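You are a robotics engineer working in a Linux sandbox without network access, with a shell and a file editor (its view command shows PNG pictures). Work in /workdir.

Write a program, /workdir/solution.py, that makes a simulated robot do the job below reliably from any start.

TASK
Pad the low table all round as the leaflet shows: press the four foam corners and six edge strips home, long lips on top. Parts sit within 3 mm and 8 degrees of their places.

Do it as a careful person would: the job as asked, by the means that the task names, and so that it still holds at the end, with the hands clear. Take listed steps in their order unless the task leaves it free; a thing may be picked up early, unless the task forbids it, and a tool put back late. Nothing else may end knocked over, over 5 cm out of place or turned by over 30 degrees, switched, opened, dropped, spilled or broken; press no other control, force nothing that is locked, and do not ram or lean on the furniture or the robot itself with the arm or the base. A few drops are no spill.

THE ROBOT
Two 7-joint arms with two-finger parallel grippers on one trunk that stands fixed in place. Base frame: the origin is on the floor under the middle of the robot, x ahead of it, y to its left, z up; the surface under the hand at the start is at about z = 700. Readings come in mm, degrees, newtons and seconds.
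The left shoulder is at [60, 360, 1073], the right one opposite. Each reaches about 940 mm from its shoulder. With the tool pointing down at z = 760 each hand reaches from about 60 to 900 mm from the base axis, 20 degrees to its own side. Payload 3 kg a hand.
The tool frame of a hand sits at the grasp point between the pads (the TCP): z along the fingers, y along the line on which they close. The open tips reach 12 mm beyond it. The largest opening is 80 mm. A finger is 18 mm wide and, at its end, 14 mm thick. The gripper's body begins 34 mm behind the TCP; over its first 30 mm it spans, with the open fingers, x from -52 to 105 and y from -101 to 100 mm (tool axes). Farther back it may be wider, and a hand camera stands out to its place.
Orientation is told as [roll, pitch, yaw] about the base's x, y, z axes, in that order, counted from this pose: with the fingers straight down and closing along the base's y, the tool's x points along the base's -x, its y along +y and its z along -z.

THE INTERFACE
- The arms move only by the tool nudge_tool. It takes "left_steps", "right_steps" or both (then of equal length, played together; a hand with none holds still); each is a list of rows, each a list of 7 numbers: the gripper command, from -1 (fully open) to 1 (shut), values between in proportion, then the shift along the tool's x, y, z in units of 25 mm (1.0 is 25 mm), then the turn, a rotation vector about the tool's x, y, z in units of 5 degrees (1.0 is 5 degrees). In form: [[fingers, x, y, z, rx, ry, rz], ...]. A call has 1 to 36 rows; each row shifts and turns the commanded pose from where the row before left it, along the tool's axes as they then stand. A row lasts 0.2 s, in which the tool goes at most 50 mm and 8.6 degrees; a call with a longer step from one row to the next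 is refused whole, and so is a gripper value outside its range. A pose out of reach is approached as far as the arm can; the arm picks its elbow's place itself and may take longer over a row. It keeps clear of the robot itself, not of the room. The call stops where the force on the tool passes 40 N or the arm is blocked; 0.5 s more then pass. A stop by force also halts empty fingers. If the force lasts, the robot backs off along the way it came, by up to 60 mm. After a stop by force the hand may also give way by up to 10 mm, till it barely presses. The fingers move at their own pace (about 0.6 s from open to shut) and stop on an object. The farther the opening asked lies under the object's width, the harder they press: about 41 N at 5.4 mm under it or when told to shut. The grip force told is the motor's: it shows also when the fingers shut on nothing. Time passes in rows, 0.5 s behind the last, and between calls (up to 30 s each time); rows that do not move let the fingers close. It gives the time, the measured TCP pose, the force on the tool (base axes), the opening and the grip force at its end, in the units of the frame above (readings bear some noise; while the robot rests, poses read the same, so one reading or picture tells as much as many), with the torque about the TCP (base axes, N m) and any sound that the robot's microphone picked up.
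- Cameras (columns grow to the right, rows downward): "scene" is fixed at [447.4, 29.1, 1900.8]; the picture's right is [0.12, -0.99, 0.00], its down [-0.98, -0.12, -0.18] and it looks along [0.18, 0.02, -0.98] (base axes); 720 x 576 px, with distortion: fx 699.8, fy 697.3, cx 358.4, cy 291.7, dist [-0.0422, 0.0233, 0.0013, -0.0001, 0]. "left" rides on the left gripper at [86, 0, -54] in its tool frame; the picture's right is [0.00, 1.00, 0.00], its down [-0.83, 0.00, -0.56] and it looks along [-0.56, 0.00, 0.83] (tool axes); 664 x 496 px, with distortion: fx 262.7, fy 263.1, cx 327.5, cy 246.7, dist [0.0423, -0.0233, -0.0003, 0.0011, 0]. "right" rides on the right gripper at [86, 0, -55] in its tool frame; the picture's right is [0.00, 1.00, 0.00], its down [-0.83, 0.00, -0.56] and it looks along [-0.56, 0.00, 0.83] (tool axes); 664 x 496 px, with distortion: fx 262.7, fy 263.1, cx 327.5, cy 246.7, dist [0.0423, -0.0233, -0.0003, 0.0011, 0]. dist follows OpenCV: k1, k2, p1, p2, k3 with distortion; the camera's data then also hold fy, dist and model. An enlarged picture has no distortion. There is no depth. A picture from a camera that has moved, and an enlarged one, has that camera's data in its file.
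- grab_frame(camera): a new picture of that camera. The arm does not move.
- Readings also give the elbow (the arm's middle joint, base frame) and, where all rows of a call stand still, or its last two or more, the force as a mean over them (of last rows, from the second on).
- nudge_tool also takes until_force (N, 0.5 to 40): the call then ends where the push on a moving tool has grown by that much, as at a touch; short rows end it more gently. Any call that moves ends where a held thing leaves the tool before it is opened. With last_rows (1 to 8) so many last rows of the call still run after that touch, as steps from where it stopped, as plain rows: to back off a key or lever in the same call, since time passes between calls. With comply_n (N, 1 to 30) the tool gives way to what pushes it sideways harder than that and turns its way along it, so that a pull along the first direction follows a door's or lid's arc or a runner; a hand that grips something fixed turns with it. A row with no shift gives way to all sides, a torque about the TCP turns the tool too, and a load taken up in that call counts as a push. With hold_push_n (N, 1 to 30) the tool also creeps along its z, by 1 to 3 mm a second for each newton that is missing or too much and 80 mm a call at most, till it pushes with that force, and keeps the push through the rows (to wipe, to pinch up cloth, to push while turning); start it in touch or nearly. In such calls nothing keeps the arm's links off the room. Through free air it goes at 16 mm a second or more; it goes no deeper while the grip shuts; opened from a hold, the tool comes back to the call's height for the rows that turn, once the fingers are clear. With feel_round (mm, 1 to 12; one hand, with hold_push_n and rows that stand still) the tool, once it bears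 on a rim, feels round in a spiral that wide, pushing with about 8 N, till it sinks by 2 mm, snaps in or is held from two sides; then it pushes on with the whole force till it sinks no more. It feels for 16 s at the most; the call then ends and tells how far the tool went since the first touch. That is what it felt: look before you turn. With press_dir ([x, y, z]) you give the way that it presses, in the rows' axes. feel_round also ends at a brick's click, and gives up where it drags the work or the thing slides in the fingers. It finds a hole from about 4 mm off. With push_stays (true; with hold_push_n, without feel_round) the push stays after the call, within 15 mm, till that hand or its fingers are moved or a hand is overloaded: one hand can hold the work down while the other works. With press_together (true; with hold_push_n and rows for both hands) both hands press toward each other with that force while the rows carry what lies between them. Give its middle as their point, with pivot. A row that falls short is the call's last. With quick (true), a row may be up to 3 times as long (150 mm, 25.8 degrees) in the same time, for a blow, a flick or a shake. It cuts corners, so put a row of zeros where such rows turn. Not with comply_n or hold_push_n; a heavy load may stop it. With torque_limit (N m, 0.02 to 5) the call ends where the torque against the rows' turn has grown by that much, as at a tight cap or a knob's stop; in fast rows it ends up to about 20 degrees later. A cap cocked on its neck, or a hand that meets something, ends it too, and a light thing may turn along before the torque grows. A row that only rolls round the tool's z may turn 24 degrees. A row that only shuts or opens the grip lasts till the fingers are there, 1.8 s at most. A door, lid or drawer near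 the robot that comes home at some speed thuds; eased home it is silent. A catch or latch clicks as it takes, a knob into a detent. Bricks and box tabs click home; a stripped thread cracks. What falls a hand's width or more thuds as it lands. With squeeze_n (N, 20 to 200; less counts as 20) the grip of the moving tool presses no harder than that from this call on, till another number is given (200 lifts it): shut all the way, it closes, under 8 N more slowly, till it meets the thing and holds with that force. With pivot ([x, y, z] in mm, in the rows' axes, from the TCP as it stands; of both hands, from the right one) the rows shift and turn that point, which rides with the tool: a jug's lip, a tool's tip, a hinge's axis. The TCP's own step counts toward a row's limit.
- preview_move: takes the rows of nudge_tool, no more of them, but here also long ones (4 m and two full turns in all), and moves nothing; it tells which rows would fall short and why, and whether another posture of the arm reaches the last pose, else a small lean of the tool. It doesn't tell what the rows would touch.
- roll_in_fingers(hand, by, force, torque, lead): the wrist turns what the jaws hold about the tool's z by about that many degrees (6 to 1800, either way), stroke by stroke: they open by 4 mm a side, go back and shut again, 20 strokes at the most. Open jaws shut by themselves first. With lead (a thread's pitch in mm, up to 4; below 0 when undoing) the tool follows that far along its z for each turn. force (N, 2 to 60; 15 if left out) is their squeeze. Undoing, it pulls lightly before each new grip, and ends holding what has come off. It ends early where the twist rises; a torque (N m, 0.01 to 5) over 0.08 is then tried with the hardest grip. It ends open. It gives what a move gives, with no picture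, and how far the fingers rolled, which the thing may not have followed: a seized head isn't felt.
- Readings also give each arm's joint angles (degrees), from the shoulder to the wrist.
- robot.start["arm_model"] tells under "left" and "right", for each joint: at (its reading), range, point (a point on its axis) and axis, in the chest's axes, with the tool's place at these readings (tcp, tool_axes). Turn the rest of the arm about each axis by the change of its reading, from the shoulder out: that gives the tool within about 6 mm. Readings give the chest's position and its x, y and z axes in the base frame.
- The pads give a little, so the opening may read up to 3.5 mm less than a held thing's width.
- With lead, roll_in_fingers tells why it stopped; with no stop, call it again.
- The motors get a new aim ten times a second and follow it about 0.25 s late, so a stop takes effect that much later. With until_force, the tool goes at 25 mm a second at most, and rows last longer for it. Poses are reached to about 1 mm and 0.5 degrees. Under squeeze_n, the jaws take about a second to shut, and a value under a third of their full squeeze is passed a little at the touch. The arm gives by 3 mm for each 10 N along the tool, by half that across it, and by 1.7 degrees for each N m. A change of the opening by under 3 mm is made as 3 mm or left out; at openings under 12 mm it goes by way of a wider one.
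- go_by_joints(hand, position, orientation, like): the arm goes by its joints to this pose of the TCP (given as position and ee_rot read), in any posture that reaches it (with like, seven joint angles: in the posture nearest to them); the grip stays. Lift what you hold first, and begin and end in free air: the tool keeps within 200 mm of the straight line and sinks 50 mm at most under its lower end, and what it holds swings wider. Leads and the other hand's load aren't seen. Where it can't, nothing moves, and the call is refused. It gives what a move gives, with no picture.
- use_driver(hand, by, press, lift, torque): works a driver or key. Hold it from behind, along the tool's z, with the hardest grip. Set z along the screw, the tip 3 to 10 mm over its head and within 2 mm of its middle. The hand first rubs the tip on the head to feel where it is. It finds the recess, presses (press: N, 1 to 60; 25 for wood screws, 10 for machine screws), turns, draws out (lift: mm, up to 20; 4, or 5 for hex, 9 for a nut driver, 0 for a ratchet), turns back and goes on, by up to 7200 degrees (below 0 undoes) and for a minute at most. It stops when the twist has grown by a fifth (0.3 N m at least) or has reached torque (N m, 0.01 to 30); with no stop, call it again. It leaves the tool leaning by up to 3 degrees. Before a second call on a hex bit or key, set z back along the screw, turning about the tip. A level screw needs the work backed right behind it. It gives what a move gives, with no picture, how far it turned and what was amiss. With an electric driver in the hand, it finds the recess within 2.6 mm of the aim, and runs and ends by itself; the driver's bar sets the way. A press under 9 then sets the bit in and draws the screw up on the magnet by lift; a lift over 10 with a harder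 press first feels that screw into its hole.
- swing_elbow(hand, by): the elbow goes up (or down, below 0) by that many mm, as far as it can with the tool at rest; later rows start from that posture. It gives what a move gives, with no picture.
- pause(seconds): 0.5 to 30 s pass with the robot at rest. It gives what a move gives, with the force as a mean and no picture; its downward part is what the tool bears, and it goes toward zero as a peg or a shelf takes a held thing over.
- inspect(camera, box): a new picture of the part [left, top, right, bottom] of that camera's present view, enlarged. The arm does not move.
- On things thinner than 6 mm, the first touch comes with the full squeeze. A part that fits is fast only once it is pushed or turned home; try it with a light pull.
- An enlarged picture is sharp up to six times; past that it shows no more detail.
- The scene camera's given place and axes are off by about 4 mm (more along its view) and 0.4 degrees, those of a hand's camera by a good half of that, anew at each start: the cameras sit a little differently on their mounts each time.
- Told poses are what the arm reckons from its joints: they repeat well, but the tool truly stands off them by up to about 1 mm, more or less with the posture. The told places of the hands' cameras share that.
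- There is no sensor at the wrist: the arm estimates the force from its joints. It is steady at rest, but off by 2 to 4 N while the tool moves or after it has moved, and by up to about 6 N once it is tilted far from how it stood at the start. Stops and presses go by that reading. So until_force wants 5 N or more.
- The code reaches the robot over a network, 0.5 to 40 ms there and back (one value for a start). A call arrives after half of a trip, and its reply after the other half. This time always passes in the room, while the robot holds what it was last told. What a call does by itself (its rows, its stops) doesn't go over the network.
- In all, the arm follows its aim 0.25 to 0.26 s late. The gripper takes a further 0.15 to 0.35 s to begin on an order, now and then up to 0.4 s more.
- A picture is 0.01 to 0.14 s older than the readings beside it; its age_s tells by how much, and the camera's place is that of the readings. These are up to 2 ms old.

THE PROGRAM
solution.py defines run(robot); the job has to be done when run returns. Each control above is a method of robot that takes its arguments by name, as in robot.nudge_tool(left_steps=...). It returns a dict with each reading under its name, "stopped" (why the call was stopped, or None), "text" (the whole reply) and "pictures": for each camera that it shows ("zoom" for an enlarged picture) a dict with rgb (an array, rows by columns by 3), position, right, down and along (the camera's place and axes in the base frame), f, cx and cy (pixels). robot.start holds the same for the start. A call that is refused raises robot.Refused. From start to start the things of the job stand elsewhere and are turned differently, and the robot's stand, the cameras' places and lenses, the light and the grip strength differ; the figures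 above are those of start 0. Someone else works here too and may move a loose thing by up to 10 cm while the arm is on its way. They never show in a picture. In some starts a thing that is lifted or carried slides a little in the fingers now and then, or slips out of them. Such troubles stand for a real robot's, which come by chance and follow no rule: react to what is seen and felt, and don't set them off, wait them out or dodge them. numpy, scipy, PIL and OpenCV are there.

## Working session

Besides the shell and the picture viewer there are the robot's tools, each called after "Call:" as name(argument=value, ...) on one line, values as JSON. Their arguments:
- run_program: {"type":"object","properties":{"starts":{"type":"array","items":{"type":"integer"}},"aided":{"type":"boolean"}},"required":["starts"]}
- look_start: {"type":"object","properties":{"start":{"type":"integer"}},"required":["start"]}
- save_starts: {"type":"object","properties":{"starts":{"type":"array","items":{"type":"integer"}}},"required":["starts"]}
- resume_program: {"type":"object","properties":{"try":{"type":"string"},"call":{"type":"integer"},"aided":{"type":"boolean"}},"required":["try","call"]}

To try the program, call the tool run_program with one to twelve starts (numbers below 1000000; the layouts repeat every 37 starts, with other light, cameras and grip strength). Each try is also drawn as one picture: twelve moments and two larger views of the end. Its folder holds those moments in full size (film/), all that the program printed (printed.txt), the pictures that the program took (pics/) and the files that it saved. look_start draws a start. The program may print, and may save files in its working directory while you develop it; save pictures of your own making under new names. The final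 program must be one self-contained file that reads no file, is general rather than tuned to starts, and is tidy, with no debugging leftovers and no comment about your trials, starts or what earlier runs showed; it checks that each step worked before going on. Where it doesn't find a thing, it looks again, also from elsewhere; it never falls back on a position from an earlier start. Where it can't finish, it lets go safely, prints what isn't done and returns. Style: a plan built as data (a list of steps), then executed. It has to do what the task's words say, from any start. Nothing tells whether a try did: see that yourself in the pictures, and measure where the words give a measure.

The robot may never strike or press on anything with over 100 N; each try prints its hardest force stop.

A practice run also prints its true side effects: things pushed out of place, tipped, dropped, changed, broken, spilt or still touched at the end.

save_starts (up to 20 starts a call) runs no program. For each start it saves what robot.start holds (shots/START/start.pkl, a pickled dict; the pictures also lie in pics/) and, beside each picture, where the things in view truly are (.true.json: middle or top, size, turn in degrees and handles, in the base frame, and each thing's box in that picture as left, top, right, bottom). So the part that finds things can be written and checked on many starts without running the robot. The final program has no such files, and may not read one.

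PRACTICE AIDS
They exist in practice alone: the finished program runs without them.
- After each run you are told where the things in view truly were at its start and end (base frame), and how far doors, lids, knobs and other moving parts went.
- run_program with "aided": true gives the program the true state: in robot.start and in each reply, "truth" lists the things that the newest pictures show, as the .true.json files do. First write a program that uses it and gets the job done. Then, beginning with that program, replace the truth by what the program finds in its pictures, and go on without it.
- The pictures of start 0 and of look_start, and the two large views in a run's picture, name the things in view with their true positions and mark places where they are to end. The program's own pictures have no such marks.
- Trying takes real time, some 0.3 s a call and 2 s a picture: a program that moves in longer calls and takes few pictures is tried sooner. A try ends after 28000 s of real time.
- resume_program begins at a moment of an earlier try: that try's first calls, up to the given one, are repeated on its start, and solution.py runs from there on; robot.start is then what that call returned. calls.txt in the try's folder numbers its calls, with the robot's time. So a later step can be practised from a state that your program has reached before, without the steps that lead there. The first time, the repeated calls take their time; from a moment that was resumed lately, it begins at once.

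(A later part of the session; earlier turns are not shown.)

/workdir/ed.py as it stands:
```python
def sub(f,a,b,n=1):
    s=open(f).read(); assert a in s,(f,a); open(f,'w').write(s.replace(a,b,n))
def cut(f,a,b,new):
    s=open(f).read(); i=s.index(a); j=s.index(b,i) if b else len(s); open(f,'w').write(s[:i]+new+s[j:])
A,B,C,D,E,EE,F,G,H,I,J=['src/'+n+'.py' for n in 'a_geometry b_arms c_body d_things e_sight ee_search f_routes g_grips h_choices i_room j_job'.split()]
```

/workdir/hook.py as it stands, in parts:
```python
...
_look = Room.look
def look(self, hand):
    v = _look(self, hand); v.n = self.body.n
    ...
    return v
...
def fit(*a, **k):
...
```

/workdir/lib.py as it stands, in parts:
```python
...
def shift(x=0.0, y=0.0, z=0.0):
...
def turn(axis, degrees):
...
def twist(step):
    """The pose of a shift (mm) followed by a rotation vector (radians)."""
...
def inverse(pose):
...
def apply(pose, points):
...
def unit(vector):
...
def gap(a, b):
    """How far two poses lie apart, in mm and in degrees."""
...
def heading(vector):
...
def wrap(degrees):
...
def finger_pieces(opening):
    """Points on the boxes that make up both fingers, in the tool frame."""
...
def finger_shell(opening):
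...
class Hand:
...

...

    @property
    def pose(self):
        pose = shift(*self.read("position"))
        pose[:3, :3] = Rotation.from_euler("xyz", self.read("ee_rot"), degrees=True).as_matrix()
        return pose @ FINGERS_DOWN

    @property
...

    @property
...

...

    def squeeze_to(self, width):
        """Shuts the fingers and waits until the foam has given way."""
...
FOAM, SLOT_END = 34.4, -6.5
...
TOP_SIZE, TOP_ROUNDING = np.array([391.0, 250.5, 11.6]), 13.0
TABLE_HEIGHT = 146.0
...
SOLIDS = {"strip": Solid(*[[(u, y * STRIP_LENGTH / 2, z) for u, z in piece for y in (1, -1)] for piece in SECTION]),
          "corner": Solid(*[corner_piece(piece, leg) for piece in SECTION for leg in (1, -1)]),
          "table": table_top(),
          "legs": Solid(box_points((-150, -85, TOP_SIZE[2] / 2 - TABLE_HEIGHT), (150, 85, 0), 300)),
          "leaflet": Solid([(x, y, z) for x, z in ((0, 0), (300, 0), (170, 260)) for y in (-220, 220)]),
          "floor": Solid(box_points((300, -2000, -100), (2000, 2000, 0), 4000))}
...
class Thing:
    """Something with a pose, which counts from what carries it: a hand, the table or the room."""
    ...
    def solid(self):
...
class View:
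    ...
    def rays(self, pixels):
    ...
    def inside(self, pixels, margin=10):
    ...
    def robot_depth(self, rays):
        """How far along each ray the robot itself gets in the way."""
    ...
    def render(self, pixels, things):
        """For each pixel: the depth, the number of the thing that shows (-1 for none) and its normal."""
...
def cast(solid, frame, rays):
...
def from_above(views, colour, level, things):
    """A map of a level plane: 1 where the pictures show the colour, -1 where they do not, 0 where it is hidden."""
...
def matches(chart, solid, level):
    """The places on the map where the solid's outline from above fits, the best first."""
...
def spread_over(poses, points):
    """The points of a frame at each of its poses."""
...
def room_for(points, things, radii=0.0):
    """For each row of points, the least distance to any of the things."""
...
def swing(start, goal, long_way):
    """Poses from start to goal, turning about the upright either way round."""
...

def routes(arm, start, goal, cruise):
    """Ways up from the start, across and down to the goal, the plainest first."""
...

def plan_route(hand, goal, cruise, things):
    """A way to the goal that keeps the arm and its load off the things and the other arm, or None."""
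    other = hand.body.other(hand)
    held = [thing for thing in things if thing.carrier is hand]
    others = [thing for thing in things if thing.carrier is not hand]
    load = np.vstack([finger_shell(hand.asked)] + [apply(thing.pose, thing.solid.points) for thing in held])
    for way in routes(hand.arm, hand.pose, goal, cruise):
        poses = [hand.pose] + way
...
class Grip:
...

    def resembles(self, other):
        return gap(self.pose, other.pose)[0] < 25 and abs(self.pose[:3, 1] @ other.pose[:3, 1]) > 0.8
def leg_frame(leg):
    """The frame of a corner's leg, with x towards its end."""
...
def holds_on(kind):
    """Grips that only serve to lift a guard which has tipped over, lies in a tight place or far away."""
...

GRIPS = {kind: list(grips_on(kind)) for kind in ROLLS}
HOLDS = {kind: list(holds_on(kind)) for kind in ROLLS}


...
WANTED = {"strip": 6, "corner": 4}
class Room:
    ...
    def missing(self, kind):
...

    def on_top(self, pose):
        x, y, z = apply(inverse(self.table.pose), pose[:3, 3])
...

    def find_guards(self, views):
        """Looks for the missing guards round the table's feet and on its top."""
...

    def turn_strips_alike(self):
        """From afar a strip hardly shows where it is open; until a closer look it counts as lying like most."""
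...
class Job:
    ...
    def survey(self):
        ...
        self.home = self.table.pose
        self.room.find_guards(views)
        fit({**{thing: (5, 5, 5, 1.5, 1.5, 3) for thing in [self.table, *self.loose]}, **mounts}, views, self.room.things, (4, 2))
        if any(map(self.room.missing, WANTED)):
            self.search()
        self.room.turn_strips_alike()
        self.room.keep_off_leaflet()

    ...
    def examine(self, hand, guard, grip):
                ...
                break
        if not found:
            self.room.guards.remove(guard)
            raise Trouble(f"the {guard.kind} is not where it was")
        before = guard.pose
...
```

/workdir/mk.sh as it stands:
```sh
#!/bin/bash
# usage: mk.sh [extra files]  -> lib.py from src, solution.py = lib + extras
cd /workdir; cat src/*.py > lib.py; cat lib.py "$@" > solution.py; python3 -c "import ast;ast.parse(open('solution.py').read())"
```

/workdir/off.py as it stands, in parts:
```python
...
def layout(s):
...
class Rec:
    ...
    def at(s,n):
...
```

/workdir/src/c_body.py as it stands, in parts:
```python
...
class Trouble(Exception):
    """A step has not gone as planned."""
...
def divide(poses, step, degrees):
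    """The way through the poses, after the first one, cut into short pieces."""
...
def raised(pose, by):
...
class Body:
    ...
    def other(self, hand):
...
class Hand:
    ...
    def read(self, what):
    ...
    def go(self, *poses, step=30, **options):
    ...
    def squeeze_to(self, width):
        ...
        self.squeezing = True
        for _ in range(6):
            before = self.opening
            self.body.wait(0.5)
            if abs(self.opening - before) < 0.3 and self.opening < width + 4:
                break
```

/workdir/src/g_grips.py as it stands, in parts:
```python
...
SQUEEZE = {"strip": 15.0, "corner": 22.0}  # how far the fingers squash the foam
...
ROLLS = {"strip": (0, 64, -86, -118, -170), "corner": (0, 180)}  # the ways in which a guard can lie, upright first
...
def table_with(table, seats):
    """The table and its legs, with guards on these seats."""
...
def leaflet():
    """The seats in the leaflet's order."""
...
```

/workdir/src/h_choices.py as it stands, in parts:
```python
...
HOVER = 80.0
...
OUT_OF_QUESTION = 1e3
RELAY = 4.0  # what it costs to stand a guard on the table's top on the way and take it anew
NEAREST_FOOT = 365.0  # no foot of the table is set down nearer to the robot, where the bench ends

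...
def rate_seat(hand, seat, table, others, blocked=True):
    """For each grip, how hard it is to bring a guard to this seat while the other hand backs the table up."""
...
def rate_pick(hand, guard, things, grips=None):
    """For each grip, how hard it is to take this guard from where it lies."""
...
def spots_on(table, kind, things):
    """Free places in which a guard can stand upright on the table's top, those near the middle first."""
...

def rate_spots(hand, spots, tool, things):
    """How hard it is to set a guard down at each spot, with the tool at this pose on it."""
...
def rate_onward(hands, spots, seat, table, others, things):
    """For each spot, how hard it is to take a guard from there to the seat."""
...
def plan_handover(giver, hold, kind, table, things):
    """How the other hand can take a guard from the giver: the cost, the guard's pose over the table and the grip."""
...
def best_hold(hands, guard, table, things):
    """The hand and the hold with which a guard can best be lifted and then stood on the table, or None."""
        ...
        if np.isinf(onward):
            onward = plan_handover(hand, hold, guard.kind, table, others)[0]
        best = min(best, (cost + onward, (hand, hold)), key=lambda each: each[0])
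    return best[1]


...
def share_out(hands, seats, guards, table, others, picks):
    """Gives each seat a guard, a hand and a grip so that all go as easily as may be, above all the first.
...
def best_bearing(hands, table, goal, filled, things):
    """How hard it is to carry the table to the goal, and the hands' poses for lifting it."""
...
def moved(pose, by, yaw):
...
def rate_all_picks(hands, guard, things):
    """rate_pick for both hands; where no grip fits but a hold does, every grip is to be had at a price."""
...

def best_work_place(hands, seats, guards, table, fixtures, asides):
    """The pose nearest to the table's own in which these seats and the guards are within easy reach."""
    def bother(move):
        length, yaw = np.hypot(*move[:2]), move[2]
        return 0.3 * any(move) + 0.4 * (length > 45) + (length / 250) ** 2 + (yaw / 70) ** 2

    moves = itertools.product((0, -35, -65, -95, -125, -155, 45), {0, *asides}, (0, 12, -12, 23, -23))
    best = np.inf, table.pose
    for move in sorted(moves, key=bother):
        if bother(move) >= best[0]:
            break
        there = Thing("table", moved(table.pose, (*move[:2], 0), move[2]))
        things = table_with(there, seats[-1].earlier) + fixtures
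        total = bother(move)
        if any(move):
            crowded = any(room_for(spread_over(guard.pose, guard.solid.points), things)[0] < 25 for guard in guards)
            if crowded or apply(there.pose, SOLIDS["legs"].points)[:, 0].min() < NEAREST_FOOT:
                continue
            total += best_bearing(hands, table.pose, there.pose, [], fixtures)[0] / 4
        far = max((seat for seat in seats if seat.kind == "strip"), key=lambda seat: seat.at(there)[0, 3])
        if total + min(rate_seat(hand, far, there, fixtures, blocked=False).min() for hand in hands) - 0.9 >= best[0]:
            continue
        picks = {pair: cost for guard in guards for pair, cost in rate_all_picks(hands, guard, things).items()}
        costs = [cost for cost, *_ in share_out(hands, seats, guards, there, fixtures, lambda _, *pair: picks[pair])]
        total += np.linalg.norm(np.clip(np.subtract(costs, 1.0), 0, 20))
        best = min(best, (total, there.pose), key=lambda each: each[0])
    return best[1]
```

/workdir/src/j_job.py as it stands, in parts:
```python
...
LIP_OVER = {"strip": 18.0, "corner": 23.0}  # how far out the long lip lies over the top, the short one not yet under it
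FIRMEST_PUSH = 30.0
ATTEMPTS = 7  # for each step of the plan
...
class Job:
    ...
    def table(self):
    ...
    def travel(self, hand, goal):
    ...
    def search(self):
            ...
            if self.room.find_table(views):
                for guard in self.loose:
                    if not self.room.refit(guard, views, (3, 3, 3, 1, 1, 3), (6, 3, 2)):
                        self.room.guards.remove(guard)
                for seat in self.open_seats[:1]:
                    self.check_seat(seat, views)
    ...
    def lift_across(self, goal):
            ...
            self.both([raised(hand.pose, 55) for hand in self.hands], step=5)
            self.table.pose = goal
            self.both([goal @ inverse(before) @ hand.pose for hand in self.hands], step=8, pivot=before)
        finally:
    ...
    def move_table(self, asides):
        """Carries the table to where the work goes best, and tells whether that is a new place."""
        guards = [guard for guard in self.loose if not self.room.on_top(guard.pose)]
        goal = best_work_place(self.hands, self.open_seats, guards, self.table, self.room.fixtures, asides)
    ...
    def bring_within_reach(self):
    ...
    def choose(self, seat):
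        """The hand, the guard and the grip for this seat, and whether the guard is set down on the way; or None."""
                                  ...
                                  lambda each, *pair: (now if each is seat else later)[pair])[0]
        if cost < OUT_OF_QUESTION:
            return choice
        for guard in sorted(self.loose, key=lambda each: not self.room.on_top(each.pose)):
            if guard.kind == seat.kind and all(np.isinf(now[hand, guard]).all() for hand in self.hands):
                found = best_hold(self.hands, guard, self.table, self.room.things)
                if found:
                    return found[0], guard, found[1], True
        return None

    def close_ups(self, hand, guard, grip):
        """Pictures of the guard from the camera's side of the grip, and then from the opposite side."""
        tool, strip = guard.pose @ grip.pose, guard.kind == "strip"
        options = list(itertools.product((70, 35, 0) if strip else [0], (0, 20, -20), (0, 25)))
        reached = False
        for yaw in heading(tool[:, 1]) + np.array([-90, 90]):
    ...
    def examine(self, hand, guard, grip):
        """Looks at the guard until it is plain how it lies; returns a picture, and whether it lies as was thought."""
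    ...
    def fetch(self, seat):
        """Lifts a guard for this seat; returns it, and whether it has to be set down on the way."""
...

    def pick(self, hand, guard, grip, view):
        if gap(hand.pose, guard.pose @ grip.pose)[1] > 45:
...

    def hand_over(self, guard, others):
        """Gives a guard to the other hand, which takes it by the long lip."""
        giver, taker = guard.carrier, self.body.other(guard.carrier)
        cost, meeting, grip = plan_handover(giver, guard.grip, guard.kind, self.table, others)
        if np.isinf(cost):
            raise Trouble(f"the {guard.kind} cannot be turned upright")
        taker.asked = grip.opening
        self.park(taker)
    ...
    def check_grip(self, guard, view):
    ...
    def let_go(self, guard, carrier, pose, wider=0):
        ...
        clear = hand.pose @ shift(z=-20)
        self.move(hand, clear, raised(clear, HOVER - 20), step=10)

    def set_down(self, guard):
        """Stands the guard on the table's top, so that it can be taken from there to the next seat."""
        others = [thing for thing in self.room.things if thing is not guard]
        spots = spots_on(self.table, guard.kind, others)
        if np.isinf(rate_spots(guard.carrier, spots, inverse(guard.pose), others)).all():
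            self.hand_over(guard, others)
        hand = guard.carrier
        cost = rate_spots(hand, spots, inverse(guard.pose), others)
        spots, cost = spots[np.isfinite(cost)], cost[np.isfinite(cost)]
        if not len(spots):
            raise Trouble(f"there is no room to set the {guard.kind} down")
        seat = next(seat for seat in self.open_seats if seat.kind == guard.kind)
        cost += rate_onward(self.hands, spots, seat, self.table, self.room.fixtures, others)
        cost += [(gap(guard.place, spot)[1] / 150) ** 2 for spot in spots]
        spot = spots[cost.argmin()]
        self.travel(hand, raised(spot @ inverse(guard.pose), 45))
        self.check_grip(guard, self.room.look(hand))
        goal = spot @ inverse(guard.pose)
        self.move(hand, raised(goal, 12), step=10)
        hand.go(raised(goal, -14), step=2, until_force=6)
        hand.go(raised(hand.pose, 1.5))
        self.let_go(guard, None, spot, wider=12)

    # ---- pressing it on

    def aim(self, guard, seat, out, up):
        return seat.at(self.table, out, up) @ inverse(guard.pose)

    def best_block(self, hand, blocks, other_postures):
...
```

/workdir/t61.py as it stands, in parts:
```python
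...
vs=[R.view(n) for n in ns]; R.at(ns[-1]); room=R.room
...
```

```bash
cd /workdir && python3 - <<'E'
from ed import *
open(EE,'a').write('''

def tumbled(solid, middle, views, things):
    """Poses of any attitude in which the solid would cover the pink patches round this point, the best first."""
    patches = []
    for view in views:
        seen = apply(inverse(view.pose), middle)
        pixels = view.pixels(seen + np.mgrid[-96:97:4, -96:97:4, :1].reshape(3, -1).T)
        free = np.minimum(view.robot_depth(view.rays(pixels)), view.render(pixels, things)[0] - 40) > seen[2]
        pixels = pixels[free & view.inside(pixels)]
        pink = view.read(view.colours["pink"], pixels) if len(pixels) else np.zeros(0)
        if pink.sum() > 40:
            patches.append((pink.sum() / seen[2], inverse(view.pose), view.rays(pixels), 2 * pink - 1))
    patches = sorted(patches, key=lambda patch: -patch[0])[:4]

    def cover(pose):
        return sum(pink[np.isfinite(cast(solid, frame @ pose, rays)[0])].sum() for _, frame, rays, pink in patches)

    dice = np.random.default_rng(0)
    poses = [twist(np.r_[middle, attitude]) for attitude in Rotation.random(384 * bool(patches), 0).as_rotvec()]
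    for keep, tries, step in ((192, 3, 8), (96, 6, 6), (48, 10, 4.5), (24, 16, 3), (8, 24, 2)):
        rated = []
        for pose in poses:
            best = cover(pose)
            for change in dice.normal(0, step, (tries, 6)) / (1, 1, 1, 40, 40, 40):
                best, pose = max((best, pose), (cover(pose @ twist(change)), pose @ twist(change)), key=lambda each: each[0])
            rated.append((best, pose))
        poses = [pose for _, pose in sorted(rated, key=lambda each: -each[0])[:keep]]
    return poses
''')
cut(I,'    def find_guards(','    def turn_strips_alike','''    def find_guards(self, views, any_attitude=False):
        """Looks for the missing guards round the table's feet and on its top."""
        top = self.table.pose[2, 3] + TOP_SIZE[2] / 2
        for ground, kind in itertools.product((top - TABLE_HEIGHT + 4, top), WANTED):
            if self.missing(kind):
                chart = from_above(views, "pink", ground + FOAM / 2, self.things)
                for pose in matches(chart, SOLIDS[kind], ground + FOAM / 2):
                    if self.missing(kind) and (ground < top or self.on_top(pose)):
                        found = self.identify(kind, pose, views, any_attitude=any_attitude)
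                        self.guards += [guard for _, guard in sorted(found, key=lambda each: -each[0] - 0.25 * each[1].upright)[:1]]

    def identify(self, kind, pose, views, instead_of=None, any_attitude=False):
        """Tries each way of lying at this place; returns the guards that fit and how well, the best first."""
        others = [thing for thing in self.things if thing is not instead_of]
        level = shift(*pose[:3, 3]) @ turn("z", heading(pose[:, 1]) - 90)
        poses = [level @ turn("z", yaw) @ turn("y", roll) for roll in ROLLS[kind] for yaw in (0, 180)]
        if any_attitude:
            poses = tumbled(SOLIDS[kind], pose[:3, 3], views, others)
        elif min(gap(pose, each)[1] for each in poses) > 12:
            poses += [pose, pose @ turn("x", 180)]
        found = []
        for start in poses:
            guard, tilt = Thing(kind, start), 12 if any_attitude else 4
            share, count = fit({guard: (12, 12, 12, tilt, tilt, 12)}, views, others + [guard], (8, 4, 2))
            alone = room_for(spread_over(guard.pose, 0.7 * guard.solid.points), [each for each in others if each in self.guards])[0] > 0
            if share > 0.62 and count >= 25 and alone:
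                found.append((share, guard))
        return sorted(found, key=lambda each: -each[0])

''')
E
./mk.sh hook.py; cat >> t61.py <<'E'
import time
for k in (4,8):
    ch=from_above(vs[:k],'pink',ground+FOAM/2,room.things); t0=time.time()
    for m in matches(ch,SOLIDS['corner'],ground+FOAM/2):
        f=room.identify('corner',m,vs[:k],any_attitude=True)
        for s,g in f: print('  ',round(s,2),g.pose[:3,3].round().tolist(),g.pose[:3,0].round(2),g.pose[:3,2].round(2))
        print(time.time()-t0)
E
python3 t61.py 041_start8 636 547 358 734 a.png | tail -19 & python3 t61.py 041_start27 605 902 31 742 b.png > /tmp/o | true; wait; tail -19 /tmp/o
```

```text
   []
[{'name': 'foam corner piece', 'centre': [547.0, 358.0, 734.0], 'size': [93.0, 34.0, 66.0], 'yaw': 10.0, 'tilt': 36, 'foot_top_z': [687.0, 781.0]}]
   0.96 [546.0, 358.0, 733.0] [ 0.1  0.6 -0.8] [-0.3  0.8  0.5]
   0.95 [546.0, 358.0, 733.0] [ 0.1  0.6 -0.8] [-0.3  0.8  0.5]
   0.95 [546.0, 358.0, 733.0] [ 0.1  0.6 -0.8] [-0.3  0.8  0.5]
   0.95 [546.0, 358.0, 733.0] [ 0.1  0.6 -0.8] [-0.3  0.8  0.5]
   0.95 [546.0, 357.0, 733.0] [ 0.1  0.6 -0.8] [-0.3  0.8  0.6]
   0.68 [548.0, 357.0, 734.0] [ 0.1  0.7 -0.7] [ 0.3 -0.7 -0.6]
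   0.67 [548.0, 357.0, 734.0] [ 0.2  0.7 -0.7] [ 0.3 -0.8 -0.6]
7.353752613067627
   0.95 [547.0, 358.0, 733.0] [ 0.1  0.6 -0.8] [-0.3  0.8  0.5]
   0.94 [547.0, 358.0, 734.0] [ 0.1  0.6 -0.8] [-0.3  0.8  0.5]
   0.94 [547.0, 358.0, 733.0] [ 0.1  0.6 -0.8] [-0.3  0.8  0.5]
   0.94 [547.0, 358.0, 733.0] [ 0.1  0.6 -0.8] [-0.3  0.8  0.5]
   0.93 [547.0, 358.0, 733.0] [ 0.1  0.6 -0.8] [-0.3  0.8  0.5]
   0.93 [547.0, 358.0, 734.0] [ 0.1  0.5 -0.8] [-0.3  0.8  0.5]
   0.93 [547.0, 358.0, 733.0] [ 0.1  0.6 -0.8] [-0.3  0.8  0.5]
   0.93 [547.0, 358.0, 733.0] [ 0.1  0.6 -0.8] [-0.3  0.8  0.5]
14.389420747756958
[{'name': 'foam corner piece', 'centre': [902.0, 31.0, 742.0], 'size': [93.0, 34.0, 66.0], 'yaw': 124.0, 'tilt': 20, 'foot_top_z': [705.0, 779.0]}]
   0.87 [904.0, 33.0, 741.0] [-0.3 -0.2 -0.9] [-0.8 -0.5  0.3]
   0.85 [904.0, 32.0, 741.0] [-0.3 -0.2 -0.9] [-0.8 -0.5  0.3]
   0.84 [904.0, 33.0, 740.0] [-0.3 -0.2 -0.9] [-0.8 -0.5  0.3]
   0.84 [904.0, 33.0, 740.0] [-0.3 -0.1 -1. ] [-0.8 -0.5  0.3]
   0.81 [904.0, 33.0, 740.0] [-0.2 -0.1 -1. ] [-0.8 -0.6  0.3]
   0.79 [904.0, 34.0, 740.0] [-0.3 -0.1 -1. ] [-0.8 -0.6  0.3]
   0.79 [904.0, 34.0, 740.0] [-0.3 -0.1 -0.9] [-0.8 -0.6  0.3]
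   0.78 [904.0, 34.0, 740.0] [-0.3 -0.1 -1. ] [-0.8 -0.6  0.3]
9.847532033920288
   0.77 [903.0, 33.0, 741.0] [-0.3 -0.1 -0.9] [-0.8 -0.5  0.3]
   0.73 [903.0, 33.0, 741.0] [-0.3 -0.1 -0.9] [-0.8 -0.5  0.3]
   0.72 [904.0, 33.0, 741.0] [-0.3 -0.1 -0.9] [-0.8 -0.5  0.3]
   0.72 [904.0, 33.0, 740.0] [-0.3 -0.1 -0.9] [-0.8 -0.5  0.3]
   0.71 [903.0, 32.0, 741.0] [-0.3 -0.2 -0.9] [-0.8 -0.5  0.4]
   0.71 [903.0, 32.0, 741.0] [-0.3 -0.2 -0.9] [-0.8 -0.5  0.4]
   0.71 [904.0, 33.0, 740.0] [-0.3 -0.1 -1. ] [-0.8 -0.6  0.3]
   0.69 [904.0, 34.0, 740.0] [-0.3 -0.1 -1. ] [-0.8 -0.6  0.3]
11.335296392440796
```

```bash
cd /workdir && python3 - <<'E'
from ed import *
sub(J,'''                self.room.find_guards(views)
                if not any(map(self.room.missing, WANTED)):
                    return
''','''                self.room.find_guards(views)
                if len(views) > 2:
                    self.room.find_guards(views, any_attitude=True)
                if not any(map(self.room.missing, WANTED)):
                    return
''')
sub(J,'''        if not found:
            self.room.guards.remove(guard)
''','''        if all(share < 0.8 for share, _ in found):
            found += self.room.identify(guard.kind, guard.pose, views, instead_of=guard, any_attitude=True)
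        if not found:
            self.room.guards.remove(guard)
''')
sub(G,'''GRIPS = {kind''','''def holds_on_edge():
    """Holds across the two lips of a corner that stands on edge."""
    for leg, along, angle, flip in itertools.product((1, -1), (18, 48), range(0, 360, 30), (1, -1)):
        pose = leg_frame(leg) @ shift(along) @ turn("z", angle) @ turn("y", 90) @ turn("z", 90 * flip)
        if apply(inverse(pose), SOLIDS["corner"].points)[:, 2].min() > -28:
            yield Grip(pose, FOAM, FOAM + 16, 1.0)


GRIPS = {kind''')
sub(G,'''HOLDS = {kind: list(holds_on(kind)) for kind in ROLLS}
''','''HOLDS = {"strip": list(holds_on("strip")), "corner": [*holds_on("corner"), *holds_on_edge()]}
''')
sub(C,'''    def squeeze_to(self, width):''','''    def squeeze_to(self, width):''')
sub(G,'''    def resembles(self''','''    @property
    def squeezed(self):
        """The opening at which the fingers hold the foam firmly; squashed more, it would jump when it stiffens at its seat."""
        return 0.77 * self.width - 6.0

    def resembles(self''')
E
./mk.sh hook.py; python3 - <<'E'
exec(open('/workdir/lib.py').read())
print([round(g.width,1) for g in GRIPS['corner'][::8]],[round(g.width,1) for g in GRIPS['strip'][::4]], len(HOLDS['corner']), len(list(holds_on_edge())))
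E
grep -n SQUEEZE src/*
```

```text
[np.float64(68.3), np.float64(68.3), np.float64(69.0), np.float64(69.0)] [np.float64(37.2), np.float64(37.2), np.float64(38.0), np.float64(38.0)] 156 36
src/g_grips.py:6:SQUEEZE = {"strip": 15.0, "corner": 22.0}  # how far the fingers squash the foam
src/h_choices.py:114:    shape = Solid(*HAND_PIECES, *finger_pieces(opening), *finger_pieces(hold.width - SQUEEZE[kind]))
src/j_job.py:315:        hand.squeeze_to(grip.width - SQUEEZE[guard.kind])
```

```bash
cd /workdir && python3 - <<'E'
from ed import *
sub(G,'SQUEEZE = {"strip": 15.0, "corner": 22.0}  # how far the fingers squash the foam\n','')
sub(G,'0.77 * self.width - 6.0','0.77 * self.width - 6.3')
sub(H,'finger_pieces(hold.width - SQUEEZE[kind])','finger_pieces(hold.squeezed)')
sub(J,'grip.width - SQUEEZE[guard.kind]','grip.squeezed')
E
./mk.sh hook.py; cat > t59.py <<'E'
# which places can a dropped guard be lifted from, with no table in the way?
from off import *
import sys,time
s=int(sys.argv[1]); kind=sys.argv[2]
tb,G,b=layout(s); yc=G[0].pose[1,3]-335; xf=G[4].pose[0,3]; print('leaflet',xf+80,yc)
F=[Thing('leaflet',shift(xf+80,yc,715))]
far=Thing('table',shift(450,yc,852)); rng=np.random.default_rng(1)
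for x in (340,420,700,780,820,850,880,xf+50):
    row=[]
    for y in (0,120,240,400):
        ok=0
        for k in range(6):
            if kind=='corner': att=[shift(),turn('x',180),turn('y',70)][k%3]
            else: att=turn('y',[0,64,-86,-118,-170,-86][k])
            g=Thing(kind,turn('z',rng.uniform(0,360))@att); low=apply(g.pose,g.solid.points)[:,2].min()
            g.pose=shift(x,yc+y*rng.choice([-1,1]),715-low)@g.pose
            if room_for(spread_over(g.pose,g.solid.points),F)[0]<0: row.append('-'); continue
            c=min(rate_pick(h,g,F,GRIPS[kind]+HOLDS[kind]).min() for h in b.hands)
            row.append('x' if np.isinf(c) else str(min(int(c),9)))
        row.append(' ')
    print(int(x),''.join(row),flush=True)
E
(python3 t59.py 24 corner > /tmp/o1 &  python3 t59.py 24 strip > /tmp/o2; wait); cat /tmp/o1 /tmp/o2; python3 - <<'E'
import sys; sys.path.insert(0,'/workdir')
from off import *
print([ (s,int(layout(s)[1][4].pose[0,3]),int(layout(s)[1][0].pose[1,3]-335)) for s in range(37)])
E
```

```text
leaflet 935.0 -20.0
340 001001 001001 001001 001001 
420 001001 001001 001001 001001 
700 001001 001001 001001 001001 
780 001001 00x001 001001 001001 
820 001001 001001 001001 001001 
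850 111111 00x00x 00x00x 00100x 
880 xxx22x 101111 001001 001001 
905 x----x ------ 0110-1 10x111 
leaflet 935.0 -20.0
340 000000 000000 000000 000000 
420 000000 000000 000000 000000 
700 000000 000000 000000 000000 
780 000000 000000 000000 000000 
820 000000 000000 000000 000000 
850 000010 000000 000000 000000 
880 2-21-- --x-x0 0--000 000000 
905 -----x -x--x- 0--1-- 000100 
[(0, 855, 80), (1, 805, 30), (2, 805, 30), (3, 905, 30), (4, 805, 30), (5, 805, 80), (6, 805, -20), (7, 855, -20), (8, 855, -20), (9, 805, 30), (10, 905, 180), (11, 805, 30), (12, 805, 130), (13, 805, 30), (14, 855, -20), (15, 855, -20), (16, 805, 80), (17, 905, 130), (18, 805, 80), (19, 805, 30), (20, 905, 30), (21, 855, -20), (22, 805, 30), (23, 805, 30), (24, 855, -20), (25, 855, 80), (26, 805, 80), (27, 855, 130), (28, 855, 80), (29, 805, 130), (30, 855, 180), (31, 855, 130), (32, 855, 180), (33, 805, -20), (34, 805, 80), (35, 855, 80), (36, 855, 80)]
```

```bash
cd /workdir && python3 - <<'E'
from ed import *
sub(G,'''    for leg, along, angle, flip in itertools.product((1, -1), (18, 48), range(0, 360, 30), (1, -1)):
        pose = leg_frame(leg) @ shift(along) @ turn("z", angle) @ turn("y", 90) @ turn("z", 90 * flip)
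        if apply(inverse(pose), SOLIDS["corner"].points)[:, 2].min() > -28:
            yield Grip(pose, FOAM, FOAM + 16, 1.0)
''','''    for leg, along, angle, lean, flip in itertools.product((1, -1), (18, 48), range(0, 360, 30), (0, 16, -16), (1, -1)):
        pose = leg_frame(leg) @ shift(along) @ turn("z", angle) @ turn("y", 90 + lean) @ turn("z", 90 * flip)
        if apply(inverse(pose), SOLIDS["corner"].points)[:, 2].min() > -30:
            yield Grip(pose, FOAM, FOAM + 20, 1 + abs(lean) / 20)
''')
cut(H,'def best_work_place','\n\n# ----' if False else None,'''def best_work_place(hands, seats, guards, table, fixtures, asides):
    """The pose nearest to the table's own in which these seats and the guards are within easy reach.

    It counts most that a guard for the first seat can be lifted at all, and next that it can be brought there.
    """
    def bother(move):
        length, yaw = np.hypot(*move[:2]), move[2]
        return 0.3 * any(move) + 0.4 * (length > 45) + (length / 250) ** 2 + (yaw / 70) ** 2

    moves = itertools.product((0, -35, -65, -95, -125, -155, 45), {0, *asides}, (0, 12, -12, 23, -23))
    best = np.inf, table.pose
    for move in sorted(moves, key=bother):
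        if bother(move) >= best[0]:
            break
        there = Thing("table", moved(table.pose, (*move[:2], 0), move[2]))
        things = table_with(there, seats[-1].earlier) + fixtures
        total = bother(move)
        if any(move):
            if not room_for_table(things, guards):
                continue
            total += best_bearing(hands, table.pose, there.pose, [], fixtures)[0] / 4
        far = max((seat for seat in seats if seat.kind == "strip"), key=lambda seat: seat.at(there)[0, 3])
        reach = min(rate_seat(hand, far, there, fixtures, blocked=False).min() for hand in hands)
        if total + min(reach - 0.9, 20) >= best[0]:
            continue
        placed = [Thing(guard.kind, there.pose @ inverse(table.pose) @ guard.pose) if on_top(table, guard.pose) else guard
                  for guard in guards]
        picks = {pair: cost for guard in placed if guard.kind == seats[0].kind
                 for pair, cost in rate_all_picks(hands, guard, things).items()}
        total += 100 * all(np.isinf(cost).all() for cost in picks.values())
        if total >= best[0]:
            continue
        picks |= {pair: cost for guard in placed if guard.kind != seats[0].kind
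                  for pair, cost in rate_all_picks(hands, guard, things).items()}
        costs = [cost for cost, *_ in share_out(hands, seats, placed, there, fixtures, lambda _, *pair: picks[pair])]
        total += np.linalg.norm(np.clip(np.subtract(costs, 1.0), 0, 20)) + 30 * (costs[0] >= OUT_OF_QUESTION)
        best = min(best, (total, there.pose), key=lambda each: each[0])
    return best[1]
''')
sub(H,'def best_work_place','''def on_top(table, pose):
    x, y, z = apply(inverse(table.pose), pose[:3, 3])
    return abs(x) < TOP_SIZE[0] / 2 and abs(y) < TOP_SIZE[1] / 2 and z > 0


def room_for_table(things, guards):
    """Whether the table, the first of these things, stands on the bench and clear of the leaflet and the guards."""
    table, legs, *_, leaflet = things
    feet = apply(table.pose, legs.solid.points)
    return (feet[:, 0].min() > NEAREST_FOOT and np.abs(feet[:, 1] - leaflet.pose[1, 3]).max() < WORK_WIDTH / 2
            and room_for(spread_over(table.pose, table.solid.points), [leaflet])[0] > 60
            and all(room_for(spread_over(guard.pose, guard.solid.points), things[:-1])[0] > 25
                    for guard in guards if guard.pose[2, 3] < table.pose[2, 3]))


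def best_work_place''')
sub(H,'''NEAREST_FOOT = 365.0''','''WORK_WIDTH = 820.0  # of the free room in front of the leaflet
NEAREST_FOOT = 365.0''')
cut(I,'    def on_top(','    def look(','')
sub(I,'self.on_top(pose)','on_top(self.table, pose)')
s=open(J).read().replace('self.room.on_top(','on_top(self.table, '); open(J,'w').write(s)
sub(J,'''        guards = [guard for guard in self.loose if not on_top(self.table, guard.pose)]
        goal = best_work_place(self.hands, self.open_seats, guards, self.table, self.room.fixtures, asides)
''','''        goal = best_work_place(self.hands, self.open_seats, self.loose, self.table, self.room.fixtures, asides)
''')
sub(J,'''            self.table.pose = goal
''','''            for guard in self.loose:
                guard.pose = goal @ inverse(before) @ guard.pose if on_top(self.table, guard.pose) else guard.pose
            self.table.pose = goal
''')
cut(J,'''        if cost < OUT_OF_QUESTION:
            return choice''','    def close_ups','''        if cost < OUT_OF_QUESTION:
            return choice
        return self.choose_hold([guard for guard in self.loose if guard.kind == seat.kind
                                 and all(np.isinf(now[hand, guard]).all() for hand in self.hands)])

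    def choose_hold(self, guards):
        """Like choose, for standing one of these guards on the table's top."""
        for guard in sorted(guards, key=lambda each: not on_top(self.table, each.pose)):
            found = best_hold(self.hands, guard, self.table, self.room.things)
            if found:
                return found[0], guard, found[1], True
        return None

''')
cut(J,'''        for _ in range(6):
            choice = self.choose(seat)''','''    def pick(''','''        for _ in range(6):
            guards = [guard for guard in self.loose if guard.kind == seat.kind]
            choice = guards and self.choose(seat)
            if guards and not choice and self.move_table(ASIDES):
                continue
            choice = choice or self.choose_hold([guard for guard in guards if not on_top(self.table, guard.pose)])
            if not choice:
                break
            hand, guard, grip, relayed = choice
            hand.asked = grip.opening
            view, as_thought = self.examine(hand, guard, grip)
            if as_thought:
                self.pick(hand, guard, grip, view)
                return guard, relayed
        raise Trouble(f"no {seat.kind} can be brought there")

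''')
sub(J,'''FIRMEST_PUSH''','''ASIDES = (-45, 45, -100, 100, -170, 170, -240, 240, -310, 310)  # how far to the side the table may be carried at a time
FIRMEST_PUSH''')
E
./mk.sh hook.py; cat > t62.py <<'E'
# decision chain for a dropped guard
from off import *
import sys,time
def setup(s):
    tb,G,b=layout(s); job=Job(b.robot); room=job.room; room.table=tb; room.guards=G; job.home=tb.pose
    room.fixtures=[Thing('leaflet',shift(G[4].pose[0,3]+80,G[0].pose[1,3]-335,715))]
    job.moves=[]
    def carry(goal):
        assert best_bearing(job.hands,tb.pose,goal,job.filled,room.fixtures)[1] is not None
        job.moves.append((*np.round((goal-tb.pose)[:2,3]).astype(int).tolist(),round(wrap(heading(goal[:,0])-heading(tb.pose[:,0])))))
        for g in job.loose:
            if on_top(tb,g.pose): g.pose=goal@inverse(tb.pose)@g.pose
        tb.pose=goal
    job.carry_table=carry; job.bring_within_reach(); return job
rng=np.random.default_rng(int(sys.argv[1]))
for s in map(int,sys.argv[2:]):
    job=setup(s); room=job.room; tb=room.table; P=tb.pose; G0=list(room.guards)
    for trial in range(6):
        kind=('corner','strip')[trial%2]; k=5 if kind=='corner' else 9; tb.pose=P; job.moves=[]
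        job.filled={se:Thing(se.kind,se.pose,tb) for se in job.seats[:k]}
        rest=[Thing(g.kind,g.pose) for g in G0[2:6]] if kind=='corner' else []
        room.guards=list(job.filled.values())+rest
        while True:
            att=[shift(),turn('x',180),turn('y',70)][rng.integers(3)] if kind=='corner' else turn('y',rng.choice([0,64,-86,-118,-170]))
            g=Thing(kind,turn('z',rng.uniform(0,360))@att); low=apply(g.pose,g.solid.points)[:,2].min()
            a=rng.uniform(0,2*np.pi); edge=np.clip(np.array([np.cos(a),np.sin(a)])*400,-TOP_SIZE[:2]/2-40,TOP_SIZE[:2]/2+40)
            p=apply(P,np.r_[edge+rng.normal(0,55,2),0]); g.pose=shift(p[0],p[1],715-low)@g.pose
            if p[0]>330 and room_for(spread_over(g.pose,g.solid.points),room.fixtures+rest)[0]>0: break
        room.guards.append(g); seat=job.seats[k]; t0=time.time(); out=[]
        job.examine=lambda *a:(None,True); job.pick=lambda h,gg,grip,v: out.append(f'{h.name[0]}{(GRIPS[kind]+HOLDS[kind]).index(grip)}')
        where=(g.pose[:2,3].round().tolist(),apply(inverse(P),g.pose[:3,3])[:2].round().tolist(),round(g.pose[2,2],1))
        try:
            for _ in range(3):
                gg,rel=job.fetch(seat)
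                if not rel: break
                gg.pose=spots_on(tb,kind,[t for t in room.things if t is not gg])[1]
        except Trouble as e: out.append('FAIL')
        print(s,kind,*where,job.moves[1:] if 0 else job.moves,out,round(time.time()-t0),flush=True)
E
(timeout 570 python3 t62.py 1 12 8 27 24 > /tmp/o1 2>&1 &  timeout 570 python3 t62.py 2 2 10 0 30 > /tmp/o2 2>&1; wait); cat /tmp/o1 /tmp/o2
```

```text
12 corner [647.0, 346.0] [164.0, 215.0] -1.0 [] ['l133', 'l14'] 4
12 strip [788.0, 10.0] [220.0, -145.0] 0.1 [(0, 45, 12)] ['r327', 'l12'] 36
12 corner [549.0, 3.0] [-14.0, -94.0] 0.3 [(0, 170, 23)] ['r152', 'r15'] 22
12 strip [693.0, 28.0] [132.0, -105.0] 0.4 [(0, 100, 12)] ['r208', 'l12'] 11
12 corner [752.0, 193.0] [229.0, 41.0] 0.3 [(0, -100, -23), (0, 0, -23), (0, 45, -23), (-35, 45, -23)] ['FAIL'] 147
12 strip [745.0, 15.0] [179.0, -130.0] 0.4 [(0, 170, 0)] ['l208', 'l10'] 20
8 corner [421.0, -265.0] [-226.0, 107.0] -1.0 [(0, 100, 0)] ['l104', 'r11'] 57
8 strip [745.0, -256.0] [-239.0, -217.0] 1.0 [] ['r4'] 0
8 corner [646.0, -43.0] [-20.0, -133.0] -1.0 [(-35, 240, 0)] ['r133', 'r5'] 22
8 strip [633.0, 24.0] [47.0, -125.0] 0.1 [(-35, -170, 0)] ['r327', 'l12'] 16
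8 corner [658.0, 265.0] [286.0, -166.0] -1.0 [] ['l105', 'r10'] 3
8 strip [336.0, -102.0] [-57.0, 180.0] 1.0 [(45, 100, 23)] ['r13'] 24
27 corner [406.0, 235.0] [-105.0, 178.0] 1.0 [] ['l60', 'l0'] 2
27 strip [805.0, 153.0] [249.0, -23.0] -0.5 [(0, -100, 12)] ['l359', 'l11'] 25
27 corner [386.0, -81.0] [-222.0, -116.0] -1.0 [(0, 100, 23)] ['l105', 'r11'] 45
27 strip [790.0, -27.0] [180.0, -190.0] -1.0 [] ['r466', 'l10'] 4
27 corner [523.0, 311.0] [30.0, 214.0] 1.0 [] ['l24', 'l0'] 2
27 strip [697.0, 342.0] [205.0, 190.0] 0.4 [] ['l239', 'l10'] 1
24 corner [768.0, -173.0] [-241.0, 151.0] 1.0 [] ['r1'] 1
24 strip [715.0, -180.0] [-188.0, 158.0] 1.0 [(0, 100, 0)] ['r11'] 3
2 corner [592.0, 51.0] [23.0, -66.0] 0.3 [(-35, -240, 0)] ['FAIL'] 15
2 strip [383.0, 267.0] [195.0, 181.0] 0.4 [(45, 0, -12)] ['r208', 'l11'] 45
2 corner [445.0, 277.0] [217.0, 122.0] 1.0 [(45, -45, 0)] ['r0'] 36
2 strip [679.0, -199.0] [-206.0, -199.0] -0.5 [] ['r422', 'l11'] 3
2 corner [408.0, 350.0] [282.0, 172.0] -1.0 [] ['r136', 'r19'] 3
2 strip [717.0, 253.0] [245.0, -150.0] -0.5 [] ['l420', 'l11'] 3
10 corner [777.0, 16.0] [212.0, -152.0] -1.0 [(0, 0, 23)] ['r108', 'r15'] 27
10 strip [700.0, -34.0] [132.0, -196.0] 0.1 [(0, 45, 0)] ['r269', 'l10'] 25
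10 corner [520.0, 378.0] [-19.0, 227.0] -1.0 [] ['l105', 'l13'] 3
10 strip [348.0, -43.0] [-220.0, -181.0] 0.1 [(0, 0, -12)] ['l299', 'l11', 'l11'] 40
10 corner [722.0, 320.0] [178.0, 155.0] -1.0 [(0, -45, 0)] ['l103', 'l13'] 19
10 strip [704.0, 195.0] [151.0, 31.0] 1.0 [(0, -170, -12)] ['l10'] 2
0 corner [407.0, 10.0] [-152.0, -11.0] 1.0 [(0, -240, 23)] ['r0', 'l12'] 30
0 strip [403.0, -143.0] [-213.0, -151.0] 0.1 [(0, 45, -12)] ['l328', 'l10'] 42
0 corner [714.0, 173.0] [194.0, 25.0] -1.0 [(0, -100, 23)] ['l133', 'r7'] 28
0 strip [736.0, 400.0] [299.0, 227.0] -1.0 [] ['l448', 'l10'] 4
0 corner [742.0, 238.0] [244.0, 75.0] -1.0 [(0, -45, -23)] ['l132', 'l3'] 30
0 strip [748.0, 136.0] [212.0, -22.0] 0.1 [(0, -170, 0)] ['l298', 'l11'] 25
30 corner [755.0, 334.0] [-250.0, -143.0] 0.3 [(0, -45, 0)] ['FAIL'] 47
```

```bash
cd /workdir && python3 - <<'E'
from ed import *
cut(F,'def routes(','def plan_route','''def routes(arm, start, goal, cruise, middle):
    """Ways up from the start, across and down to the goal, the best first; they come in from the middle if one is given."""
    side = arm.points[0] * (1, 0.9, 1) + (430, 0, 0)
    options = [(0, "inward", 130), (0, "inward", 80)] * (middle is not None)
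    options += [(0, None, 0), (-40, None, 0), (90, None, 0), (0, "aside", 0), (200, None, 0), (120, "aside", 0)]
    for (extra, detour, by), long_way in itertools.product(options, (False, True)):
        up, over = (raised(pose, max(cruise + extra - pose[2, 3], 0)) for pose in (start, goal))
        across = swing(up, over, long_way)
        if detour == "aside":
            via = across[len(across) // 2]
            via = shift(*(side - via[:3, 3]) * (1, 1, 0)) @ via
            across = swing(up, via, False) + swing(via, over, False)
        elif detour == "inward":
            inward = (middle - over[:3, 3]) * (1, 1, 0)
            via = shift(*inward * min(1, by / (np.linalg.norm(inward) + 1))) @ over
            across = swing(up, via, long_way) + divide([via, over], 20, 8)
        yield divide([start, up], 35, 8) + across + divide([over, goal], 35, 8)


''')
sub(F,'''    """A way to the goal that keeps the arm and its load off the things and the other arm, or None."""
''','''    """A way to the goal that keeps the arm and its load off the things and the other arm, or None.

    A load goes over the table, the first of the things, where it would not fall far.
    """
''')
sub(F,'routes(hand.arm, hand.pose, goal, cruise):','routes(hand.arm, hand.pose, goal, cruise, things[0].pose[:3, 3] if held else None):')
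sub(H,'''def rate_spots(''','''def slanted(spots, kind, tool, opening):
    """The spots with the guard tilted, so that a tool which holds it from the side can leave it to fall over."""
    lean = np.arccos(np.clip(-tool[2, 2], -1, 1))
    tilt = twist(np.r_[0, 0, 0, unit(np.cross(tool[:3, 2], (1e-6, 0, -1))) * max(lean - np.radians(42), 0)])
    lowest = apply(tilt, np.vstack([SOLIDS[kind].points, apply(tool, finger_shell(opening))]))[:, 2].min()
    return spots @ shift(z=-FOAM / 2 - lowest) @ tilt


def rate_spots(''')
sub(H,'''            onward = plan_handover(hand, hold, guard.kind, table, others)[0]
''','''            onward = plan_handover(hand, hold, guard.kind, table, others)[0]
        if np.isinf(onward):
            onward = 8 + rate_spots(hand, slanted(spots, guard.kind, hold.pose, hold.opening), hold.pose, others).min(initial=np.inf)
''')
sub(J,'''    def hand_over(self, guard, others):
        """Gives a guard to the other hand, which takes it by the long lip."""
        giver, taker = guard.carrier, self.body.other(guard.carrier)
        cost, meeting, grip = plan_handover(giver, guard.grip, guard.kind, self.table, others)
        if np.isinf(cost):
            raise Trouble(f"the {guard.kind} cannot be turned upright")
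''','''    def hand_over(self, guard, meeting, grip):
        """Gives a guard to the other hand, which takes it by the long lip."""
        giver, taker = guard.carrier, self.body.other(guard.carrier)
''')
cut(J,'''    def set_down(self, guard):''','    # ---- pressing it on','''    def set_down(self, guard):
        """Stands the guard on the table's top, so that it can be taken from there to the next seat."""
        others = [thing for thing in self.room.things if thing is not guard]
        spots = spots_on(self.table, guard.kind, others)
        if np.isinf(rate_spots(guard.carrier, spots, inverse(guard.pose), others)).all():
            cost, *handover = plan_handover(guard.carrier, guard.grip, guard.kind, self.table, others)
            if np.isfinite(cost):
                self.hand_over(guard, *handover)
        hand, tool = guard.carrier, inverse(guard.pose)
        for goals in (spots, slanted(spots, guard.kind, tool, guard.grip.opening)):
            cost = rate_spots(hand, goals, tool, others)
            if np.isfinite(cost).any():
                break
        else:
            raise Trouble(f"there is no room to set the {guard.kind} down")
        usable = np.flatnonzero(np.isfinite(cost))
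        seat = next(seat for seat in self.open_seats if seat.kind == guard.kind)
        cost[usable] += rate_onward(self.hands, spots[usable], seat, self.table, self.room.fixtures, others)
        best = np.argmin(cost + [(gap(guard.place, goal)[1] / 150) ** 2 for goal in goals])
        self.travel(hand, raised(goals[best] @ tool, 45))
        self.check_grip(guard, self.room.look(hand))
        goal = goals[best] @ inverse(guard.pose)
        self.move(hand, raised(goal, 12), step=10)
        hand.go(raised(goal, -14), step=2, until_force=6)
        hand.go(raised(hand.pose, 1.5))
        self.let_go(guard, None, spots[best], wider=12)

''')
sub(J,'''        self.move(hand, clear, raised(clear, HOVER - 20), step=10)
''','''        self.move(hand, clear, raised(clear, HOVER - 20), step=10)
''')
E
./mk.sh hook.py; sed -i "s/kind=('corner','strip')\[trial%2\]/kind=sys.argv[1][0]=='9' and 'corner' or ('corner','strip')[trial%2]/; s/\[rng.integers(3)\]/[2 if sys.argv[1][0]=='9' else rng.integers(3)]/" t62.py; (timeout 1500 python3 t62.py 91 12 2 30 > /tmp/o1 2>&1 &) ; timeout 100 python3 t62.py 3 8 | head -3
```

```text
8 corner [695.0, 76.0] [95.0, -190.0] 0.3 [] ['FAIL'] 37
8 strip [524.0, -280.0] [-248.0, 5.0] 1.0 [(0, 45, -12)] ['r11'] 1
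8 corner [608.0, -277.0] [-251.0, -79.0] 1.0 [(-35, 100, 0)] ['r4'] 17
Traceback (most recent call last):
  File "/workdir/t62.py", line 38, in <module>
    print(s,kind,*where,job.moves[1:] if 0 else job.moves,out,round(time.time()-t0),flush=True)
    ~~~~~^^^^^^^^^^^^^^^^^^^^^^^^^^^^^^^^^^^^^^^^^^^^^^^^^^^^^^^^^^^^^^^^^^^^^^^^^^^^^^^^^^^^^^
BrokenPipeError: [Errno 32] Broken pipe
Exception ignored on flushing sys.stdout:
BrokenPipeError: [Errno 32] Broken pipe
```

```bash
cd /workdir && cat > t63.py <<'E'
from off import *
tb,G,b=layout(8); tb.pose=shift(505,-74,848)@turn('z',20); F=[Thing('leaflet',shift(935,-20,715))]; T=table_with(tb,[])+F
for yaw in range(0,360,45):
  for tilt in (70,110):
    g=Thing('corner',turn('z',yaw)@turn('y',tilt)); low=apply(g.pose,g.solid.points)[:,2].min(); g.pose=shift(700,280,715-low)@g.pose
    h=b.hands[0]; c=rate_pick(h,g,T,HOLDS['corner']); o=np.argsort(c)[:4]; spots=spots_on(tb,'corner',T); row=[]
    for k in o:
        if np.isinf(c[k]): break
        hold=HOLDS['corner'][k]
        row.append((int(k),round(float(c[k]),1),round(float(plan_handover(h,hold,'corner',tb,T)[0]),1),round(float(rate_spots(h,slanted(spots,'corner',hold.pose,hold.opening),hold.pose,T).min()),1)))
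    print(yaw,tilt,row)
for k in range(120,len(HOLDS['corner']),6): print(k,HOLDS['corner'][k].pose[:3,3].round(),HOLDS['corner'][k].pose[:3,2].round(1),end=';')
E
python3 t63.py; cat /tmp/o1
```

```text
0 70 [(127, 1.0, inf, inf), (182, 1.0, inf, inf), (183, 1.0, inf, inf), (177, 1.0, 1.9, inf)]
0 110 [(127, 1.0, inf, inf), (177, 1.0, 1.9, inf), (182, 1.0, inf, inf), (132, 1.0, inf, inf)]
45 70 [(188, 1.0, inf, 1.0), (138, 1.0, inf, 0.7), (132, 1.1, inf, inf), (182, 1.1, inf, inf)]
45 110 [(182, 1.0, inf, inf), (132, 1.0, inf, inf), (188, 1.0, inf, 1.0), (138, 1.0, inf, 0.7)]
90 70 [(189, 1.0, inf, 1.0), (188, 1.0, inf, 1.0), (183, 1.0, inf, inf), (182, 1.0, inf, inf)]
90 110 [(188, 1.0, inf, 1.0), (182, 1.0, inf, inf), (138, 1.0, inf, 0.7), (132, 1.0, inf, inf)]
135 70 [(183, 1.0, inf, inf), (182, 1.0, inf, inf), (132, 1.0, inf, inf), (133, 1.0, inf, inf)]
135 110 [(189, 1.0, inf, 1.0), (188, 1.0, inf, 1.0), (139, 1.0, inf, 0.7), (138, 1.0, inf, 0.7)]
180 70 [(120, 1.0, 1.9, inf), (194, 1.0, inf, inf), (189, 1.0, inf, 1.0), (139, 1.0, inf, 0.7)]
180 110 [(120, 1.0, 1.9, inf), (194, 1.0, inf, inf), (183, 1.0, inf, inf), (188, 1.0, inf, 1.0)]
225 70 [(189, 1.0, inf, 1.0), (139, 1.0, inf, 0.7), (133, 1.0, inf, inf), (183, 1.0, inf, inf)]
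225 110 [(183, 1.0, inf, inf), (133, 1.0, inf, inf), (189, 1.1, inf, 1.0), (139, 1.1, inf, 0.7)]
270 70 [(189, 1.0, inf, 1.0), (183, 1.0, inf, inf), (139, 1.0, inf, 0.7), (133, 1.0, inf, inf)]
270 110 [(189, 1.0, inf, 1.0), (188, 1.0, inf, 1.0), (183, 1.0, inf, inf), (182, 1.0, inf, inf)]
315 70 [(183, 1.0, inf, inf), (182, 1.0, inf, inf), (132, 1.0, inf, inf), (133, 1.0, inf, inf)]
315 110 [(189, 1.0, inf, 1.0), (188, 1.0, inf, 1.0), (139, 1.0, inf, 0.7), (138, 1.0, inf, 0.7)]
120 [-11.  -1.   0.] [0.7 0.7 0. ];126 [-11.  -1.   0.] [ 0.7 -0.7  0. ];132 [-11.  -1.   0.] [ 1.  -0.3  0. ];138 [-11.  -1.   0.] [1.  0.3 0. ];144 [10. 20.  0.] [-0.9  0.2  0.3];150 [10. 20.  0.] [-0.9 -0.2  0.3];156 [10. 20.  0.] [-0.7 -0.7  0.3];162 [10. 20.  0.] [-0.2 -0.9  0.3];168 [10. 20.  0.] [ 0.2 -0.9  0.3];174 [10. 20.  0.] [ 0.7 -0.7  0.3];180 [-11.   1.   0.] [ 0.7 -0.7  0.3];186 [-11.   1.   0.] [ 0.9 -0.2  0.3];192 [-11.   1.   0.] [0.9 0.2 0.3];198 [-11.   1.   0.] [0.7 0.7 0.3];204 [ 10. -20.   0.] [0.7 0.7 0.3];210 [ 10. -20.   0.] [0.2 0.9 0.3];216 [ 10. -20.   0.] [-0.2  0.9  0.3];222 [ 10. -20.   0.] [-0.7  0.7  0.3];228 [ 10. -20.   0.] [-0.9  0.2  0.3];12 corner [745.0, -50.0] [163.0, -193.0] 0.3 [(0, 45, 23)] ['FAIL'] 60
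```

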